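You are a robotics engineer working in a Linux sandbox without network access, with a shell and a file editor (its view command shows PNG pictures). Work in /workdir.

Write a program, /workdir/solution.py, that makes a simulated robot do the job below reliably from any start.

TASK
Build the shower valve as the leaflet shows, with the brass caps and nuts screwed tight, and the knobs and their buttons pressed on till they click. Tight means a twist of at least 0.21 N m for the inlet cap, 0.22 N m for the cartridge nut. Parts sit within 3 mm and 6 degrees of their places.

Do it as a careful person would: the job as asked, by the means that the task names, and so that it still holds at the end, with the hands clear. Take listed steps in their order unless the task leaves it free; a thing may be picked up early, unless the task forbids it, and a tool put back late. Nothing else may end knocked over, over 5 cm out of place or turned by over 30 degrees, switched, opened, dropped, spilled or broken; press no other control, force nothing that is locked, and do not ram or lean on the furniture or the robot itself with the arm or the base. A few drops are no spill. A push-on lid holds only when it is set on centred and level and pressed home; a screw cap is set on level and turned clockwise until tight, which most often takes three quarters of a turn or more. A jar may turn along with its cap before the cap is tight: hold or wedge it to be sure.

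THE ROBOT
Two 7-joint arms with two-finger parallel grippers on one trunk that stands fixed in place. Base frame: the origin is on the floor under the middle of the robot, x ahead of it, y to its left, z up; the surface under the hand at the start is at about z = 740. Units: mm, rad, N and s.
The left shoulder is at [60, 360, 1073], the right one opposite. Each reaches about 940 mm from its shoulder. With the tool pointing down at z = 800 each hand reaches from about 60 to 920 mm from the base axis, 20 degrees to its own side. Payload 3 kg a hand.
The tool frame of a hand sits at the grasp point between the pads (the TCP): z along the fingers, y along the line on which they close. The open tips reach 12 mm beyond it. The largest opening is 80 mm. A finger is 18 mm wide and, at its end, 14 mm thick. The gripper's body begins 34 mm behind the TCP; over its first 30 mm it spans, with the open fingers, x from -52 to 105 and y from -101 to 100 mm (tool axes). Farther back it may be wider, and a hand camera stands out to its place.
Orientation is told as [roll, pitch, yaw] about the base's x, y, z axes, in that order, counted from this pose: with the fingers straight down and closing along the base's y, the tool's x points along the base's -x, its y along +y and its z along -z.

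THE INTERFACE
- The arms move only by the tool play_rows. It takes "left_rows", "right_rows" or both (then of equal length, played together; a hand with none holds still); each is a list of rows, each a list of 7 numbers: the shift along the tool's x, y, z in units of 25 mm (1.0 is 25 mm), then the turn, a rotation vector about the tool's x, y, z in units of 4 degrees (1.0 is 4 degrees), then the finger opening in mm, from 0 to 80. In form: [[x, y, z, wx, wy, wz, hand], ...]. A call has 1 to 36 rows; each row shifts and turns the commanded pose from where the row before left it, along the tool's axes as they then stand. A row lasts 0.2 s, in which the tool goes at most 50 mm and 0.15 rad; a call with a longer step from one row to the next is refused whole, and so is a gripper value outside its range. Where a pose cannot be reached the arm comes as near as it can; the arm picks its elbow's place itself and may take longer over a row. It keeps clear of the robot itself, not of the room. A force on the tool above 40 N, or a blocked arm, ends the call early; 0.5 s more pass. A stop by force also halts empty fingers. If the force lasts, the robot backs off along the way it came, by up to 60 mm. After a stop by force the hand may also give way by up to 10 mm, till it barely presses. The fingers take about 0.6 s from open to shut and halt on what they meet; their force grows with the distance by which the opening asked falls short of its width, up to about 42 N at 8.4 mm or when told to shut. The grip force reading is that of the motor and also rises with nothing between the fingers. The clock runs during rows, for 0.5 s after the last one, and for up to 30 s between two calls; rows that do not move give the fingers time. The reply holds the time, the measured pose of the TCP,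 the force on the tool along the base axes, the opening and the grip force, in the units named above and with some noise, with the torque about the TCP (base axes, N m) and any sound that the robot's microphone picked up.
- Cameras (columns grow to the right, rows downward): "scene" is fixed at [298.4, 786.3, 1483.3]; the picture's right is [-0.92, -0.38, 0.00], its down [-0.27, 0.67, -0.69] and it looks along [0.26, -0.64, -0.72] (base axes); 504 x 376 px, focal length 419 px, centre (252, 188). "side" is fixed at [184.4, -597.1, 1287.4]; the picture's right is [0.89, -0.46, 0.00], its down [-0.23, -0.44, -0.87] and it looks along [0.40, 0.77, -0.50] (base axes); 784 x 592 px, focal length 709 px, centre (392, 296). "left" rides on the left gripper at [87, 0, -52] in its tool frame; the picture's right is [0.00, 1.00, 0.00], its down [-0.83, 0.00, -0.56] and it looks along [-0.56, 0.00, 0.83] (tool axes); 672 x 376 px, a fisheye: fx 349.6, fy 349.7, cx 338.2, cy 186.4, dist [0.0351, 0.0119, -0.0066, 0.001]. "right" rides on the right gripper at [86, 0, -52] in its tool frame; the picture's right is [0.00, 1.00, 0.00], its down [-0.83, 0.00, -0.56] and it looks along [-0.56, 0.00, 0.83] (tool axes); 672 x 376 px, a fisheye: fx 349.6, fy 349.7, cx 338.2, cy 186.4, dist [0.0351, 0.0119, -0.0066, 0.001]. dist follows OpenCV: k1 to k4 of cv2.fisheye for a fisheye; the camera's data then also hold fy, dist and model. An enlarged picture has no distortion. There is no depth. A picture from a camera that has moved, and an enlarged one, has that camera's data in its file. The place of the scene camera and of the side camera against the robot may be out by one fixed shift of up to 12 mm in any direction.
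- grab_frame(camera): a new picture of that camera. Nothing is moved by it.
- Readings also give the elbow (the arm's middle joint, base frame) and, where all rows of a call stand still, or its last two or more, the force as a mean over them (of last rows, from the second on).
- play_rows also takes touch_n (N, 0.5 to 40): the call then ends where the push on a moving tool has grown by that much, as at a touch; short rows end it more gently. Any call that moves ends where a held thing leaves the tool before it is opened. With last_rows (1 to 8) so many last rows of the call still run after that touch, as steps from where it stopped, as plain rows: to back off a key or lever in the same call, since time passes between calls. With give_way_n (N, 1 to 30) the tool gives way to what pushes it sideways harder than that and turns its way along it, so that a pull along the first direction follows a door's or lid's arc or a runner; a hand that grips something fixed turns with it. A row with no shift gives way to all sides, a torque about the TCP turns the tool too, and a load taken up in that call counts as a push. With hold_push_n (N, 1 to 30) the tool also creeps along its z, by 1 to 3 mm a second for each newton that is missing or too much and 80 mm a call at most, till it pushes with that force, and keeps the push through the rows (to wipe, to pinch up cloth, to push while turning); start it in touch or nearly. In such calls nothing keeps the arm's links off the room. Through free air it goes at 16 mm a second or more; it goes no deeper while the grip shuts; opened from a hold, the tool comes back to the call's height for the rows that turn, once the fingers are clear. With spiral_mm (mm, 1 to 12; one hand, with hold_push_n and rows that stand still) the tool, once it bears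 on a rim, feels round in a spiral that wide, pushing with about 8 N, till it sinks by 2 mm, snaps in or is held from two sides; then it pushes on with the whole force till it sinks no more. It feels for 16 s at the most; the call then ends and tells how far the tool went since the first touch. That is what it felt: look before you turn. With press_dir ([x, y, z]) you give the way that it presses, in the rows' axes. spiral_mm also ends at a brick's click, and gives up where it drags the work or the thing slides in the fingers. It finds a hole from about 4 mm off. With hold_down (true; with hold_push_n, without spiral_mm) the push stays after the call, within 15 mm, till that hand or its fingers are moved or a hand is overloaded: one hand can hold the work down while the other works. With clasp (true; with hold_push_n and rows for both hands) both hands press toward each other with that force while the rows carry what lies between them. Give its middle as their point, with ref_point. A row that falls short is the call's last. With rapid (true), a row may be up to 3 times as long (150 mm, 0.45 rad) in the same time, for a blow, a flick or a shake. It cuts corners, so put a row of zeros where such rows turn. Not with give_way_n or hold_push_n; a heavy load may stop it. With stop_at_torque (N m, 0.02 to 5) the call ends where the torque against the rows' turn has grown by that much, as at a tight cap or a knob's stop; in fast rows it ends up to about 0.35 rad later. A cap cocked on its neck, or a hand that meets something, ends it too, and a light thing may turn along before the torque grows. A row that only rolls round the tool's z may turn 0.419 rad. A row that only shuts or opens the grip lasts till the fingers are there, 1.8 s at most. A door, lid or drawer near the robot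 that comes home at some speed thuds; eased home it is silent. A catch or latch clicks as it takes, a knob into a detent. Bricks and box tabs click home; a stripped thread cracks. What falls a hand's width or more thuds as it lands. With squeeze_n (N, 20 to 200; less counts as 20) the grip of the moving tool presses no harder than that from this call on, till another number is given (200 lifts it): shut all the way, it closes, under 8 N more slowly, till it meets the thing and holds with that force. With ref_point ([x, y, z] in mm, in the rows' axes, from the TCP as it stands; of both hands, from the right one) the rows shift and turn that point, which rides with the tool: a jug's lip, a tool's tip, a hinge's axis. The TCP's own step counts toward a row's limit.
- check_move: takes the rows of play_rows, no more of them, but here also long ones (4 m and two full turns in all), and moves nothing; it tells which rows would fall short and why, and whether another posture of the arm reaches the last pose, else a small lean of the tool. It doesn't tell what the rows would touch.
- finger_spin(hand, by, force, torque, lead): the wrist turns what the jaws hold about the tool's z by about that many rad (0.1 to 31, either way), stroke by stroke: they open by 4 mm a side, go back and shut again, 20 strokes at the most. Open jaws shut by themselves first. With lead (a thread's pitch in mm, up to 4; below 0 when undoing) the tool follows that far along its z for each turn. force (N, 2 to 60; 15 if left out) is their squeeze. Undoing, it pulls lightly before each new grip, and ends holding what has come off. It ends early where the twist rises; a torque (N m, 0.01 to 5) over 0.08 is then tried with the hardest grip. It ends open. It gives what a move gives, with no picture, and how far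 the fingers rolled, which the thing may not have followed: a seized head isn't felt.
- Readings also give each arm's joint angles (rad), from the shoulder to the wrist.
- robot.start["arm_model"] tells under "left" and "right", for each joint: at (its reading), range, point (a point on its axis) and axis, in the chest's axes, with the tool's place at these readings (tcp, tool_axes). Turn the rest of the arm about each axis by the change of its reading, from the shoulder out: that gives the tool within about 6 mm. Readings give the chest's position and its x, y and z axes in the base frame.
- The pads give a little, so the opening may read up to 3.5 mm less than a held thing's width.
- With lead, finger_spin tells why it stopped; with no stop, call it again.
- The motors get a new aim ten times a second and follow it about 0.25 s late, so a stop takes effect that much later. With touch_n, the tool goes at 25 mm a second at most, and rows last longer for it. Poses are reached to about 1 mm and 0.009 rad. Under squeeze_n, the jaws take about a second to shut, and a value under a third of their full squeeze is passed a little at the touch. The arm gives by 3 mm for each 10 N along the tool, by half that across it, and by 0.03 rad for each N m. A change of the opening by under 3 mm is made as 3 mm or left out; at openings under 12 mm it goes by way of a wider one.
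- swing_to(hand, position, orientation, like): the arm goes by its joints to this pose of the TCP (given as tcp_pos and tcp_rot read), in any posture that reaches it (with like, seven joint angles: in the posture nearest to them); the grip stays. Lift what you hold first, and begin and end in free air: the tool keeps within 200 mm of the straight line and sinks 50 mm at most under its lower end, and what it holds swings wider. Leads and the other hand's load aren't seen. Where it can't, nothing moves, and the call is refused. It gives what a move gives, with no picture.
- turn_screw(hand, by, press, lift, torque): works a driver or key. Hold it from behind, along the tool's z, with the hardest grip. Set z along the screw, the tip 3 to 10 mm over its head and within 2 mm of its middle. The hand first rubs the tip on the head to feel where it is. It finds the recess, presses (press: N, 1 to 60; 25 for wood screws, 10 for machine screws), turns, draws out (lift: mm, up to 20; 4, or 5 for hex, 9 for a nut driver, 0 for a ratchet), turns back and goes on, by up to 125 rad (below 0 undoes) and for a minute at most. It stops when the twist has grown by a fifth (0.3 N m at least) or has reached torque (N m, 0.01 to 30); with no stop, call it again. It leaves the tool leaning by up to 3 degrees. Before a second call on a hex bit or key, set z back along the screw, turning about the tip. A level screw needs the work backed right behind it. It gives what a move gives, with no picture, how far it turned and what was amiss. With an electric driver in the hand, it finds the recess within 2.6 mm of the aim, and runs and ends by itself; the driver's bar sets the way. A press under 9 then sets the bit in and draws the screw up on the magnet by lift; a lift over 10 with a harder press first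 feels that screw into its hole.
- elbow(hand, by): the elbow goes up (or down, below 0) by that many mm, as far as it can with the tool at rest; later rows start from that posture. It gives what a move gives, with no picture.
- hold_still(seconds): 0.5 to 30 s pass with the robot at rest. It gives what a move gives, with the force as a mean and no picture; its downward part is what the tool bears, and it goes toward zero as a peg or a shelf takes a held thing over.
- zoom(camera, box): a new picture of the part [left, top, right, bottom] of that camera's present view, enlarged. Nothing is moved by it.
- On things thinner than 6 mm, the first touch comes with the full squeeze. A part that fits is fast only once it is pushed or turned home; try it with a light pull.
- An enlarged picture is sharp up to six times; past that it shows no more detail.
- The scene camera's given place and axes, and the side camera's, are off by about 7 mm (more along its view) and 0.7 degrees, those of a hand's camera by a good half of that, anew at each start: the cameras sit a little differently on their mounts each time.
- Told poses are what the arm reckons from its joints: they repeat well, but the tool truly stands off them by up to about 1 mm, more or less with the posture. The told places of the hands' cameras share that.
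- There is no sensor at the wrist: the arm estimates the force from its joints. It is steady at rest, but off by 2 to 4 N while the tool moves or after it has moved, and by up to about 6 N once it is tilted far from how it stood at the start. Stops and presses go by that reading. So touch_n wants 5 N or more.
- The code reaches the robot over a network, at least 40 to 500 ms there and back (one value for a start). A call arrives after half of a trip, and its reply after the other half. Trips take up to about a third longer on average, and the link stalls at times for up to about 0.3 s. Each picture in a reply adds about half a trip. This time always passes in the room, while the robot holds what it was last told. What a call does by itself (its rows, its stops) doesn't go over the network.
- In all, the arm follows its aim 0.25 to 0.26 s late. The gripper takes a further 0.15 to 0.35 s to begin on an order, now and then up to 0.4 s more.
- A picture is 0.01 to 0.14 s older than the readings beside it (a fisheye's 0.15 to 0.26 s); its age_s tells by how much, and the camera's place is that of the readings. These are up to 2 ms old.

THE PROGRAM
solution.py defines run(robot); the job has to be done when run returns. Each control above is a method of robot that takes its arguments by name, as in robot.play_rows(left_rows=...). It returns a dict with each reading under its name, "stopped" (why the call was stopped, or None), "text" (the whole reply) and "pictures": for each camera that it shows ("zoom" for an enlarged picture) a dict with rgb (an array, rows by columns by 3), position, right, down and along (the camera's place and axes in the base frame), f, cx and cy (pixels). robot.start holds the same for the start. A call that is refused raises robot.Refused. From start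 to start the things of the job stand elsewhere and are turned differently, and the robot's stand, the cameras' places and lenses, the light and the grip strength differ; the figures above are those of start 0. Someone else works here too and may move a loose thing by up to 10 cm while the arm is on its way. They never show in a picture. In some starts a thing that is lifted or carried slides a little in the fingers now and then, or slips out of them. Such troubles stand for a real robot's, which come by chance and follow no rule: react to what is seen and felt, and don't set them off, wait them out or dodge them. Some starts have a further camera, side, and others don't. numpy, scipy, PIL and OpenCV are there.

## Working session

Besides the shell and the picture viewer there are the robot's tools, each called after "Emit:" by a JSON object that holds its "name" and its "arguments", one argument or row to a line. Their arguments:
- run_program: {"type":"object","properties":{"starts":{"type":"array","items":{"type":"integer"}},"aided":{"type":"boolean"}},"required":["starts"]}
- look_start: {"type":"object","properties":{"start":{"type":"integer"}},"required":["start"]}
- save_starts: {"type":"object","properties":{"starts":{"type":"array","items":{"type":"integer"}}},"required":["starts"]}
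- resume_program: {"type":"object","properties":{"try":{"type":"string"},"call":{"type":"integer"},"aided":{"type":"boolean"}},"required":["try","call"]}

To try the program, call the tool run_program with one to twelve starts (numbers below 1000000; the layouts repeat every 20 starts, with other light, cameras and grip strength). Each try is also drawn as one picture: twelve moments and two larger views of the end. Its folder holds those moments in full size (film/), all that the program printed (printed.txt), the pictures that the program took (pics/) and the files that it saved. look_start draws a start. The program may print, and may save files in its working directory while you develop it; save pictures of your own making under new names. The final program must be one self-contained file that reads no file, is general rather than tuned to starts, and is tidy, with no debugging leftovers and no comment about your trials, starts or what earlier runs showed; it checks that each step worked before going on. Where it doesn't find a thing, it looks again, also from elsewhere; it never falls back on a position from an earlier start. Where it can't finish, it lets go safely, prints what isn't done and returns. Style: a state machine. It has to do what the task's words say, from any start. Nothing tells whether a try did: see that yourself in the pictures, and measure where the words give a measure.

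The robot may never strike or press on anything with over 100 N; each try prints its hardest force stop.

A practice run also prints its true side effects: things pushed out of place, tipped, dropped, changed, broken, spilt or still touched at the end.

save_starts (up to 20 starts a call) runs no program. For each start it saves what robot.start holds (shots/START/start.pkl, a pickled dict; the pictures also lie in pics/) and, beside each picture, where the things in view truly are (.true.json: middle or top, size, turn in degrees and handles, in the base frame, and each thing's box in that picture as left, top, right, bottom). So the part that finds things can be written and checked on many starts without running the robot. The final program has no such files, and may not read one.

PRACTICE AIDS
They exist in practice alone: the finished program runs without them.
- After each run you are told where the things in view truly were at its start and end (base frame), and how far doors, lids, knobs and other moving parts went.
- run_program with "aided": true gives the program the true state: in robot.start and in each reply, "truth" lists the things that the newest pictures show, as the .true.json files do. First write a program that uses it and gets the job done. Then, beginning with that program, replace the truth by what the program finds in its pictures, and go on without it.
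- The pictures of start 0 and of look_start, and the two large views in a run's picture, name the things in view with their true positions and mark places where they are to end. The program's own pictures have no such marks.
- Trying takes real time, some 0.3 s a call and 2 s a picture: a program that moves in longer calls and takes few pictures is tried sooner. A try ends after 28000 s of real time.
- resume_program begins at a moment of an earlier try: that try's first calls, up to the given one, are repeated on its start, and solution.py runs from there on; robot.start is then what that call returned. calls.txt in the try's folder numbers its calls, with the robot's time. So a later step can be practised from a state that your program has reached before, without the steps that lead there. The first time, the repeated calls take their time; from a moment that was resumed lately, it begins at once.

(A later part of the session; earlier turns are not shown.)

Emit:
{"name": "run_program", "arguments": {
  "starts": [22,27],
  "aided": true
}}

```text
start 22: the program ran to its end; ended at 246 s after 187 calls; force stops 0; side effects: none; picture: runs/033_start22/film.png
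truly, at the start (base frame, mm): check valve middle [463.0, -67.0, 750.0], turned 128.0 degrees; gauze strainer middle [585.0, 338.0, 747.0], turned -5.0 degrees; check valve middle [414.0, -89.0, 750.0], turned 93.0 degrees; gauze strainer middle [465.0, -172.0, 747.0], turned 116.0 degrees; thermostat cartridge middle [442.0, -380.0, 772.0], turned 144.0 degrees; chrome sleeve middle [487.0, 147.0, 760.0], turned 0.0 degrees; flow cartridge middle [708.0, -93.0, 772.0], turned -31.0 degrees; chrome sleeve middle [663.0, -202.0, 760.0], turned -119.0 degrees; trim plate middle [715.0, 200.0, 754.0], turned -90.0 degrees; stop ring middle [677.0, -376.0, 745.0], turned 50.0 degrees; inlet cap middle [419.0, 102.0, 753.0], turned -153.0 degrees; inlet cap middle [520.0, -318.0, 753.0], turned -80.0 degrees; cartridge nut middle [566.0, 243.0, 748.0], turned 141.0 degrees; black knob middle [735.0, 21.0, 753.0], turned -2.0 degrees; red knob button middle [542.0, -241.0, 748.0], turned 75.0 degrees; cartridge nut middle [461.0, -232.0, 748.0], turned 145.0 degrees
truly, at the end (base frame, mm): check valve middle [463.0, -67.0, 750.0], turned 128.0 degrees; gauze strainer middle [585.0, 338.0, 747.0], turned -5.0 degrees; check valve middle [414.0, -89.0, 750.0], turned 93.0 degrees; gauze strainer middle [465.0, -172.0, 747.0], turned 116.0 degrees; thermostat cartridge middle [442.0, -380.0, 772.0], turned 144.0 degrees; chrome sleeve middle [487.0, 147.0, 760.0], turned 0.0 degrees; flow cartridge middle [708.0, -93.0, 772.0], turned -31.0 degrees; chrome sleeve middle [663.0, -202.0, 760.0], turned -119.0 degrees; trim plate middle [715.0, 200.0, 754.0], turned -90.0 degrees; stop ring middle [677.0, -376.0, 745.0], turned 50.0 degrees; inlet cap middle [419.0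, 102.0, 753.0], turned -153.0 degrees; inlet cap middle [520.0, -318.0, 753.0], turned -80.0 degrees; cartridge nut middle [566.0, 243.0, 748.0], turned 141.0 degrees; black knob middle [735.0, 21.0, 753.0], turned -2.0 degrees; red knob button middle [542.0, -241.0, 748.0], turned 75.0 degrees; cartridge nut middle [461.0, -232.0, 748.0], turned 145.0 degrees
[132] check valve the check valve has to be taken in another way
[137] gauze strainer the gauze strainer has to be taken in another way
[144] inlet cap the inlet cap has to be taken in another way
[149] thermostat cartridge the thermostat cartridge has to be taken in another way
[154] cartridge nut the cartridge nut has to be taken in another way
[159] chrome sleeve the chrome sleeve has to be taken in another way
[164] stop ring the stop ring has to be taken in another way
[172] black knob the black knob has to be taken in another way
[180] red knob button the red knob button has to be taken in another way
[185] chrome knob the chrome knob has to be taken in another way
fitted 0 calls 187 clock 245.9

start 27: the program ran to its end; ended at 290 s after 178 calls; force stops 0; side effects: none; picture: runs/033_start27/film.png
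truly, at the start (base frame, mm): check valve middle [546.0, 257.0, 750.0], turned -95.0 degrees; gauze strainer middle [692.0, 367.0, 747.0], turned 129.0 degrees; check valve middle [443.0, -92.0, 750.0], turned -126.0 degrees; gauze strainer middle [624.0, 7.0, 747.0], turned 142.0 degrees; thermostat cartridge middle [681.0, 124.0, 772.0], turned 71.0 degrees; chrome sleeve middle [376.0, 397.0, 760.0], turned -161.0 degrees; flow cartridge middle [366.0, 191.0, 772.0], turned 28.0 degrees; chrome sleeve middle [579.0, -103.0, 760.0], turned 158.0 degrees; trim plate middle [615.0, 300.0, 754.0], turned -90.0 degrees; stop ring middle [380.0, 114.0, 745.0], turned 15.0 degrees; inlet cap middle [450.0, 362.0, 753.0], turned -97.0 degrees; inlet cap middle [337.0, -297.0, 753.0], turned 86.0 degrees; cartridge nut middle [492.0, 449.0, 748.0], turned 82.0 degrees; black knob middle [393.0, 295.0, 753.0], turned -9.0 degrees; red knob button middle [365.0, -174.0, 748.0], turned 38.0 degrees; cartridge nut middle [335.0, 48.0, 748.0], turned 177.0 degrees
truly, at the end (base frame, mm): check valve middle [546.0, 257.0, 750.0], turned -95.0 degrees; gauze strainer middle [692.0, 367.0, 747.0], turned 129.0 degrees; check valve middle [443.0, -92.0, 750.0], turned -126.0 degrees; gauze strainer middle [624.0, 7.0, 747.0], turned 142.0 degrees; thermostat cartridge middle [681.0, 124.0, 772.0], turned 71.0 degrees; chrome sleeve middle [376.0, 397.0, 760.0], turned -161.0 degrees; flow cartridge middle [366.0, 191.0, 772.0], turned 28.0 degrees; chrome sleeve middle [579.0, -103.0, 760.0], turned 158.0 degrees; trim plate middle [615.0, 300.0, 754.0], turned -90.0 degrees; stop ring middle [380.0, 114.0, 745.0], turned 15.0 degrees; inlet cap middle [450.0, 362.0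, 753.0], turned -97.0 degrees; inlet cap middle [337.0, -297.0, 753.0], turned 86.0 degrees; cartridge nut middle [492.0, 449.0, 748.0], turned 82.0 degrees; black knob middle [393.0, 295.0, 753.0], turned -9.0 degrees; red knob button middle [365.0, -174.0, 748.0], turned 38.0 degrees; cartridge nut middle [335.0, 48.0, 748.0], turned 177.0 degrees
[128] check valve the check valve has to be taken in another way
[133] gauze strainer the gauze strainer has to be taken in another way
[138] inlet cap the inlet cap has to be taken in another way
[143] thermostat cartridge the thermostat cartridge has to be taken in another way
[148] cartridge nut the cartridge nut has to be taken in another way
[153] chrome sleeve the chrome sleeve has to be taken in another way
[158] stop ring the stop ring has to be taken in another way
[165] black knob the black knob has to be taken in another way
[171] red knob button the red knob button has to be taken in another way
[176] chrome knob the chrome knob has to be taken in another way
fitted 0 calls 178 clock 289.4
```

```bash
cd /workdir && ls && wc -l src/*.py && cat build.sh dev/exp.sh && cat src/a_model.py
```

```text
__pycache__
build.sh
dev
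pics
runs
shots
solution.py
src
start0
truth0.py
  154 src/a_model.py
  263 src/b_vision.py
  258 src/c_arm.py
  177 src/d_bench.py
  542 src/e_job.py
 1394 total
#!/bin/bash
# build.sh dev [resume.pkl] | final
cd /workdir
cat src/*.py > solution.py
if [ "$1" = dev ]; then cat dev/tail.py >> solution.py; sed -i 's/^        print(f"fitted: /        L(f"fitted: /' solution.py
 [ -n "$2" ] && sed -i "s#^RESUME = None#RESUME = '$(realpath $2)'#" solution.py; fi
python3 -m py_compile solution.py && wc -l solution.py
#!/bin/bash
# exp.sh file : src + dev logging + an experiment that defines go(job)
cd /workdir; ./build.sh dev $2 >/dev/null; cat $1 >> solution.py; sed -i 's/^    job.run()$/    go(job)/' solution.py; python3 -m py_compile solution.py
"""Builds the shower valve of the leaflet with two arms, their hand cameras and their sense of touch.

Lengths are in mm and angles in rad. Heights of parts count from their own foot, seats from the table.
"""
from dataclasses import dataclass, replace
from enum import Enum, auto
from functools import lru_cache

import cv2
import numpy as np
from scipy.optimize import least_squares
from scipy.spatial.transform import Rotation

TABLE = 740.0


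# ---------------------------------------------------------------- the parts and the leaflet

class Fixing(Enum):
    LAID = auto()
    PRESSED = auto()
    CLICKED = auto()
    SCREWED = auto()


@dataclass(frozen=True)
class Kind:
    """A sort of part: how it looks and how it is taken and fitted."""
    name: str
    radius: float
    height: float
    circles: tuple      # (radius, height) of the edges that show from above
    patches: tuple      # (inner radius, outer radius, height, colour) of the faces that show from above
    grip_width: float   # width between the pads
    grip_at: float      # height of the finger tips
    fixing: Fixing
    entered: float      # with its foot below this it has not landed on a rim
    seat: float         # height of its foot once it is fitted
    straddle: float = 0.0   # opening with which the finger tips reach its top past the stem


CHECK_VALVE = Kind("check valve", 8, 21, ((8.05, 20), (7.0, 21), (4.97, 21)),
                   ((0, 3.5, 21, "green"), (6, 7.5, 21, "grey")), 15.8, 11, Fixing.LAID, 48, 40)
STRAINER = Kind("gauze strainer", 11.2, 15, ((10.85, 13.5), (9.32, 15)),
                ((0, 9.5, 15, "grey"),), 22, 3, Fixing.LAID, 55, 52)
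CAP = Kind("inlet cap", 15.4, 27, ((14.56, 27),),
           ((0, 13.5, 27, "brass"),), 30.6, 10, Fixing.SCREWED, 51, 43)
THERMOSTAT = Kind("thermostat cartridge", 13.4, 64, ((13.54, 26.8), (9.03, 37), (8.0, 38)),
                  ((9, 12, 27, "red"), (0, 3, 64, "grey")), 18, 28.7, Fixing.PRESSED, 54.5, 32)
FLOW_CARTRIDGE = replace(THERMOSTAT, name="flow cartridge", patches=((9, 12, 27, "blue"), (0, 3, 64, "grey")))
NUT = Kind("cartridge nut", 19, 17, ((18.26, 17), (9.57, 17)),
           ((11, 17, 17, "brass"),), 37.6, 8, Fixing.SCREWED, 54, 46, 22)
SLEEVE = Kind("chrome sleeve", 25, 40, ((22.0, 38.6), (20.6, 40), (5.25, 40)),
              ((7, 19, 40, "grey"),), 49.2, 19, Fixing.LAID, 44, 40, 16)
PLATE = Kind("trim plate", 29, 5, (), (), 58, -6, Fixing.LAID, 74, 70)
STOP_RING = Kind("stop ring", 13, 9.5, ((12.45, 9.5), (6.18, 9.5), (4.9, 8.3)),
                 ((6.5, 11, 9.5, "brass"),), 25.5, 2, Fixing.LAID, 85, 80, 14)
BLACK_KNOB = Kind("black knob", 21, 26, ((19.5, 26), (9.36, 26), (8.35, 25)),
                  ((11, 18, 26, "black"),), 41.5, 10, Fixing.CLICKED, 88, 81)
CHROME_KNOB = replace(BLACK_KNOB, name="chrome knob", patches=((11, 18, 26, "grey"),))
RED_BUTTON = Kind("red knob button", 12, 15, ((12.05, 13.2), (10.42, 15)),
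                  ((0, 10, 15, "red"),), 23.7, 7.5, Fixing.CLICKED, 104, 100.5)
BLUE_BUTTON = replace(RED_BUTTON, name="blue knob button", patches=((0, 10, 15, "blue"),))

PORTS = {"HOT": 98.0, "TEMP": 36.0, "MIDDLE": 0.0, "FLOW": -36.0, "COLD": -98.0}   # along the valve

LEAFLET = (
    (CHECK_VALVE, "HOT"), (CHECK_VALVE, "COLD"), (STRAINER, "HOT"), (STRAINER, "COLD"),
    (CAP, "HOT"), (CAP, "COLD"), (THERMOSTAT, "TEMP"), (FLOW_CARTRIDGE, "FLOW"),
    (NUT, "TEMP"), (NUT, "FLOW"), (SLEEVE, "TEMP"), (SLEEVE, "FLOW"), (PLATE, "MIDDLE"),
    (STOP_RING, "TEMP"), (BLACK_KNOB, "TEMP"), (CHROME_KNOB, "FLOW"),
    (RED_BUTTON, "TEMP"), (BLUE_BUTTON, "FLOW"),
)

BODY_HALF, BODY_TOP = (26.2, 116.1), 40.0
LABEL_OFFSET, LABEL_TOP = -37.05, 14.6
LABEL_HALF = {"HOT": (6.2, 17.15), "TEMP": (7.2, 22.2), "FLOW": (7.2, 22.2), "COLD": (6.2, 17.15)}
INLET_CIRCLES, SOCKET_CIRCLES = ((8.5, 50.8), (9.7, 52), (11.3, 52)), ((11.45, 54.8), (12.65, 56), (14.25, 56))
PLATE_HALF, PLATE_HOLE, PLATE_REST = (29.0, 124.0), ((22.9, 4.2), (23.8, 5)), 12.0


def turn_z(angle):
    c, s = np.cos(angle), np.sin(angle)
    return np.array([[c, -s, 0], [s, c, 0], [0, 0, 1.0]])


def outline(circles, count=48):
    """Points on level circles round the z axis, and the tangents there."""
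    a = (np.arange(count) + 0.5) * 2 * np.pi / count
    points = [np.column_stack([r * np.cos(a), r * np.sin(a), np.full(count, z)]) for r, z in circles]
    tangent = np.column_stack([-np.sin(a), np.cos(a), np.zeros(count)])
    return np.vstack(points), np.tile(tangent, (len(circles), 1))


def rectangle(half, height):
    """Points on a level rectangle round the z axis, and the tangents there."""
    xs, ys = (np.linspace(1.5 - h, h - 1.5, int(2 * np.sqrt(2 * h))) for h in half)
    points = [(x, side * half[1], height) for side in (1, -1) for x in xs]
    points += [(side * half[0], y, height) for side in (1, -1) for y in ys]
    return np.array(points), np.repeat(np.eye(3)[:2], [2 * len(xs), 2 * len(ys)], axis=0)


def placed(shape, origin, yaw=0.0):
    return shape[0] @ turn_z(yaw).T + origin, shape[1] @ turn_z(yaw).T


def joined(shapes):
    return tuple(np.vstack(part) for part in zip(*shapes))


def valve_outline(open_ports):
    """The edges of the body, of the labels and of the ports that still lie open, in the valve's own axes."""
    labels = [placed(rectangle(half, LABEL_TOP), [LABEL_OFFSET, PORTS[name], 0]) for name, half in LABEL_HALF.items()]
    ports = [placed(outline(INLET_CIRCLES if name in ("HOT", "COLD") else SOCKET_CIRCLES, 24), [0, PORTS[name], 0])
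             for name in open_ports]
    return joined([rectangle(BODY_HALF, BODY_TOP)] + labels + ports)


UPRIGHT, LYING, INVERTED = 0.0, np.pi / 2, np.pi


@dataclass(eq=False)
class Thing:
    """A part in the room. Its foot is the point under its middle; lying, its top points the way of its yaw."""
    kind: Kind
    foot: np.ndarray
    yaw: float = 0.0
    tilt: float = UPRIGHT

    @property
    def axes(self):
        return Rotation.from_euler("yz", [self.tilt, self.yaw]).as_matrix()

    @property
    def middle(self):
        return self.foot + [0, 0, self.kind.radius if self.tilt == LYING else self.kind.height / 2]

    def place(self, shape):
        """An outline in the part's own axes, brought into the room."""
        return (shape[0] - [0, 0, self.kind.height / 2]) @ self.axes.T + self.middle, shape[1] @ self.axes.T

    def hull(self):
        """Points all round it."""
        heights = 0, self.kind.height
        return self.place(joined([rectangle(PLATE_HALF, z) for z in heights]) if self.kind is PLATE
                          else outline([(self.kind.radius, z) for z in heights], 12))[0]


def part_outline(kind):
    """The edges of a part that show from above, in its own axes."""
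    if kind is not PLATE:
        return outline(kind.circles)
    holes = [placed(outline(PLATE_HOLE, 24), [0, PORTS[name], 0]) for name in ("TEMP", "FLOW")]
    return joined(holes + [rectangle(PLATE_HALF, kind.height)])
```

```bash
cd /workdir && cat src/b_vision.py
```

```text
# ---------------------------------------------------------------- pictures

CAMERA_AT = np.array([86.5, 0.0, -52.0])    # the hand camera in tool axes
CAMERA_AXES = Rotation.from_euler("zy", [np.pi / 2, -0.5974]).as_matrix()

# Log of red/green and of blue/green against the mat's own, and the spread that is allowed.
HUES = {"mat": (0, 0, 0.13), "grey": (0.30, 0.10, 0.17), "black": (0.26, 0.13, 0.25), "brass": (0.48, -0.92, 0.42),
        "red": (1.35, 0.0, 0.5), "blue": (-0.35, 0.8, 0.42), "green": (-0.42, -0.42, 0.3)}


class View:
    """A pinhole picture and the place from where it was taken."""

    def __init__(self, picture, tcp, mount, mat):
        self.log = np.log(picture["rgb"].astype(np.float32) + 6)
        self.lens = np.array([[picture["f"], 0, picture["cx"] - 0.5], [0, picture["f"], picture["cy"] - 0.5], [0, 0, 1]])
        u, _, vt = np.linalg.svd(np.column_stack([picture["right"], picture["down"], picture["along"]]))
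        self.tcp, self.tool_axes, self.mat = tcp, u @ vt @ CAMERA_AXES.T, mat
        self.remount(mount)

    def remount(self, mount):
        """Places the camera by the shift and the turn that it has on its mount."""
        self.position = self.tcp + self.tool_axes @ (CAMERA_AT + mount[:3])
        self.axes = self.tool_axes @ Rotation.from_rotvec(mount[3:]).as_matrix() @ CAMERA_AXES

    def project(self, points):
        h = (points - self.position) @ (self.axes @ self.lens.T)
        return h[..., :2] / np.maximum(h[..., 2:], 1.0)

    def shows(self, pixels, margin=0):
        return np.all((pixels > margin) & (pixels < np.array(self.log.shape[1::-1]) - 1 - margin), axis=-1)

    def scale(self, point):
        """Pixels for each mm near a point."""
        return self.lens[0, 0] / ((point - self.position) @ self.axes[:, 2])

    @lru_cache(maxsize=6)
    def blurred(self, sigma):
        return cv2.GaussianBlur(self.log, (0, 0), sigma)

    @lru_cache(maxsize=10)
    def likeness(self, colour):
        """How much each pixel is like a colour, from 0 to 1."""
        red, green, blue = cv2.split(self.blurred(1.0) - self.mat)
        to_red, to_blue, spread = HUES[colour]
        away = ((red - green - to_red) ** 2 + (blue - green - to_blue) ** 2) / spread ** 2
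        like = 1 / (1 + away ** 3)
        if colour in ("grey", "black"):
            light = np.clip((green + 0.7) / 0.35, 0, 1)
            like = like * (light if colour == "grey" else 1 - light)
        return like.astype(np.float32)

    def flatten(self, image, grid, height):
        """An image of this view laid on the level plane at that height; NaN where it shows nothing."""
        corner = np.array([*grid.low, TABLE + height]) - self.position
        plane = np.column_stack([[0, grid.step, 0], [grid.step, 0, 0], corner])
        return cv2.warpPerspective(image, self.lens @ self.axes.T @ plane, grid.shape[::-1],
                                   flags=cv2.INTER_LINEAR | cv2.WARP_INVERSE_MAP, borderValue=(np.nan,) * 3)

    def profiles(self, sigma, pixels, normals, offsets):
        """The strength of edges across the given normals, at offsets along them."""
        image = self.blurred(max(1.0, round(sigma * 2) / 2))
        at = (pixels[:, None] + offsets[:, None] * normals[:, None]).astype(np.float32)
        half = normals[:, None].astype(np.float32)
        ahead, behind = (cv2.remap(image, at + s * half, None, cv2.INTER_LINEAR, borderMode=cv2.BORDER_REPLICATE)
                         for s in (1, -1))
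        return np.linalg.norm(ahead - behind, axis=2) * max(1.0, sigma)

    def edge_frame(self, points, tangents):
        pixels = self.project(points)
        along = self.project(points + 0.01 * tangents) - pixels
        return pixels, along[:, ::-1] * [1, -1] / np.maximum(np.linalg.norm(along, axis=1, keepdims=True), 1e-9)

    def nearest_edges(self, shape, reach):
        """For each point of an outline the clearest edge near it: pixels, normals, which were found, and the scale."""
        pixels, normals = self.edge_frame(*shape)
        scale = self.scale(shape[0].mean(axis=0))
        span = max(2.0, reach * scale)
        offsets = np.arange(-span - 0.5, span + 0.6, 0.5)
        strength = self.profiles(1.0, pixels, normals, offsets)
        before, at, after = strength[:, :-2], strength[:, 1:-1], strength[:, 2:]
        worth = ((at > before) & (at >= after) & (at > 0.05)) * np.sqrt(at) * np.exp(-(offsets[1:-1] / span) ** 2)
        best = np.arange(len(pixels)), worth.argmax(axis=1)
        bend = np.minimum((before - 2 * at + after)[best], -1e-6)
        offset = offsets[1:-1][best[1]] + 0.25 * (before - after)[best] / bend
        return pixels + offset[:, None] * normals, normals, (worth[best] > 0) & self.shows(pixels, span + 2), scale


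class Grid:
    """A rectangle of the table cut into cells; rows run along x, columns along y."""

    def __init__(self, low, high, step):
        self.low, self.step = np.array(low, float), step
        self.shape = tuple(int(n) for n in (np.array(high) - self.low) / step)

    def place(self, cells):
        return self.low + np.asarray(cells) * self.step


def best_shift(view, points, tangents, shifts, blur):
    """The one of the shifts that lays an outline best on the edges of a view, and how well it lies."""
    pixels, normals = view.edge_frame(points, tangents)
    across = np.einsum("snk,nk->sn", view.project(points + shifts[:, None]) - pixels, normals)
    sigma = blur * view.scale(points.mean(axis=0))
    step, reach = max(0.5, sigma / 2), np.abs(across).max() + 2
    strength = view.profiles(sigma, pixels, normals, np.arange(-reach, reach, step))
    found = strength[np.arange(len(points)), np.rint((across + reach) / step).astype(int).clip(0, strength.shape[1] - 1)]
    scores = np.mean(found / (found + 0.15), axis=1)
    return shifts[scores.argmax()], scores.max()


def level_shifts(reach, step):
    a = np.arange(-reach, reach + step / 2, step)
    x, y = np.meshgrid(a, a)
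    return np.column_stack([x.ravel(), y.ravel(), np.zeros(x.size)])


def locate(view, shape, reach, fineness=0.1, plane=np.eye(3)):
    """The shift in a plane, of up to reach, that brings an outline onto a view's edges, and how well it fits there."""
    points, tangents = shape
    total, step = np.zeros(3), min(0.7, reach / 5)
    while True:
        shift, fit = best_shift(view, points + total, tangents, level_shifts(reach, step) @ plane.T, max(0.12, 0.8 * step))
        total = total + shift
        if step < fineness:
            return total, fit
        reach, step = 1.5 * step, step / 3.5


def fit_edges(state, arrange, reaches, restrain=lambda state: []):
    """Adjusts a state till the (view, outline) pairs that arrange makes of it lie on the edges of these views.

    Each round looks for edges within the next of the reaches. Returns the state and the share of points on an edge.
    """
    def misfits(trial):
        across = [np.sum((view.project(shape[0]) - pixels) * normals, axis=1)[found] / scale
                  for (view, shape), (pixels, normals, found, scale) in zip(arrange(trial), edges)]
        return np.concatenate(across + [restrain(trial)])

    for reach in reaches:
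        edges = [view.nearest_edges(shape, reach) for view, shape in arrange(state)]
        count = sum(found.sum() for _, _, found, _ in edges)
        if count < 3 * len(state):
            return state, 0.0
        fit = least_squares(misfits, state, loss="cauchy", f_scale=reach / 5, x_scale="jac", max_nfev=20)
        state = fit.x
    shown = sum(view.shows(view.project(shape[0])).sum() for view, shape in arrange(state))
    return state, np.sum(np.abs(fit.fun[:count]) < 0.3) / shown


def match(view, shape, reach):
    """Like locate, on the level, with the share of the outline that then lies on edges."""
    shift, share = fit_edges(locate(view, shape, reach)[0][:2], lambda xy: [(view, placed(shape, [*xy, 0]))], (0.6, 0.4))
    return np.array([*shift, 0]), share


def pinpoint(view, kind, foot, yaw):
    """The exact foot and turn of a part that stands near the given ones, or None if no such part is there."""
    shape = part_outline(kind)
    shift, share = match(view, placed(shape, foot, yaw), 8)
    foot = foot + shift
    if kind is PLATE:
        (x, y, yaw), share = fit_edges([*foot[:2], yaw], lambda s: [(view, placed(shape, [*s[:2], foot[2]], s[2]))],
                                       (2.0, 1.0, 0.5))
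        foot = np.array([x, y, foot[2]])
    for inner, outer, height, colour in kind.patches:
        pixels = view.project(outline([((inner + outer) / 2, height)])[0] + foot).astype(np.float32)
        if cv2.remap(view.likeness(colour), pixels[None], None, cv2.INTER_LINEAR).mean() < 0.2:
            return None
    return (foot, yaw) if share > 0.4 else None


def mat_colour(views):
    """The colour that most of the table has."""
    return np.median(np.vstack([view.log[::8, ::8].reshape(-1, 3) for view in views]), axis=0)


def ring_mean(image, inner, outer, step):
    n = int(np.ceil(outer / step))
    distance = np.hypot(*np.mgrid[-n:n + 1, -n:n + 1]) * step
    kernel = ((distance >= inner) & (distance <= outer)).astype(np.float32)
    return cv2.filter2D(np.nan_to_num(image), -1, kernel / kernel.sum())


def sightings(view, kind, grid):
    """(score, place) of everything in a view that looks like an upright part of this kind."""
    flats = [view.flatten(view.likeness(colour), grid, height) for _, _, height, colour in kind.patches]
    inner, outer, height, _ = kind.patches[0]
    match = np.min([ring_mean(flat, p[0], p[1], grid.step) for flat, p in zip(flats, kind.patches)], axis=0)
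    match -= ring_mean(flats[0], kind.radius + 2, kind.radius + 6, grid.step)
    peaks = (match > 0.2) & (match >= cv2.dilate(match, np.ones((9, 9), np.uint8)))
    points, tangents = outline(kind.circles, 24)
    found = []
    for cell in np.argwhere(peaks):
        foot = np.array([*grid.place(cell), TABLE])
        if view.shows(view.project(points + foot)).all():
            shift, fit = best_shift(view, points + foot, tangents, level_shifts(4, 0.8), 0.7)
            found.append((fit * np.sqrt(match[tuple(cell)]), (foot + shift)[:2]))
    return found


def mosaic(views, colour, grid, height):
    """The mean likeness to a colour over all views, on a level plane."""
    flats = np.array([view.flatten(view.likeness(colour), grid, height) for view in views])
    return np.nansum(flats, axis=0) / np.maximum(np.isfinite(flats).sum(axis=0), 1)


def find_bar(image, grid, half):
    """Middle and turn of the blob that is most like a bar with these half sizes along x and y."""
    mask = cv2.morphologyEx((image > 0.5).astype(np.uint8), cv2.MORPH_OPEN, np.ones((3, 3), np.uint8))
    best, misfit = None, 25.0
    for contour in cv2.findContours(mask, cv2.RETR_EXTERNAL, cv2.CHAIN_APPROX_SIMPLE)[0]:
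        corners = grid.place(cv2.boxPoints(cv2.minAreaRect(contour))[:, ::-1])
        short, long = sorted((corners[1] - corners[0], corners[2] - corners[1]), key=np.linalg.norm)
        error = abs(np.linalg.norm(short) / 2 - half[0]) + abs(np.linalg.norm(long) / 2 - half[1]) / 2
        if error < misfit:
            long = long * np.sign(long[1])
            best, misfit = (corners.mean(axis=0), np.arctan2(-long[0], long[1])), error
    return best


def valve_edges(view, valve, yaw, open_ports):
    """Which points of the valve's outline a view shows; the body hides the labels from behind."""
    shape = valve_outline(open_ports)
    points = placed(shape, valve, yaw)[0]
    rays = (view.position - points) @ turn_z(yaw)
    past_body = shape[0][:, 0] + rays[:, 0] / rays[:, 2] * (BODY_TOP - LABEL_TOP) < -BODY_HALF[0] - 1
    shown = view.shows(view.project(points), 5) & (past_body | (shape[0][:, 2] > LABEL_TOP))
    return shape[0][shown], shape[1][shown]


def calibrate(views, valve, yaw):
    """Fits a camera's mount and the pose of the bare valve to views taken with that camera.

    Returns the mount, the valve's place and yaw, and the share of the valve's outline that lies on edges.
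    """
    def arrange(trial):
        for view in views:
            view.remount(trial[:6])
        return [(view, placed(shape, [*trial[6:8], TABLE], trial[8])) for view, shape in shapes]

    def restrain(trial):
        return np.r_[trial[:3] / 10, trial[3:6] * 60]

    def misfits(trial):
        errors = [(view.project(shape[0][::20]) - pixels).ravel() / view.scale(shape[0][0])
                  for (view, shape), pixels in zip(arrange(trial), matches)]
        return np.concatenate(errors + [restrain(trial)])

    state = np.r_[np.zeros(6), valve[:2], yaw]
    for reach in (16, 5):
        shapes = [(view, valve_edges(view, [*state[6:8], TABLE], state[8], LABEL_HALF)) for view in views]
        shapes = [(view, shape) for view, shape in shapes if len(shape[0]) > 120]
        matches = [view.project(shape[0][::20] + locate(view, shape, reach, 0.3)[0]) for view, shape in arrange(state)]
        state = least_squares(misfits, state, loss="soft_l1", f_scale=0.5, x_scale="jac").x
    state, share = fit_edges(state, arrange, (2.0, 1.2, 0.7, 0.5), restrain)
    return state[:6], np.array([*state[6:8], TABLE]), state[8], share


def recognise(view, expected):
    found = pinpoint(view, expected.kind, expected.foot, expected.yaw)
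    return found and Thing(expected.kind, *found)
```

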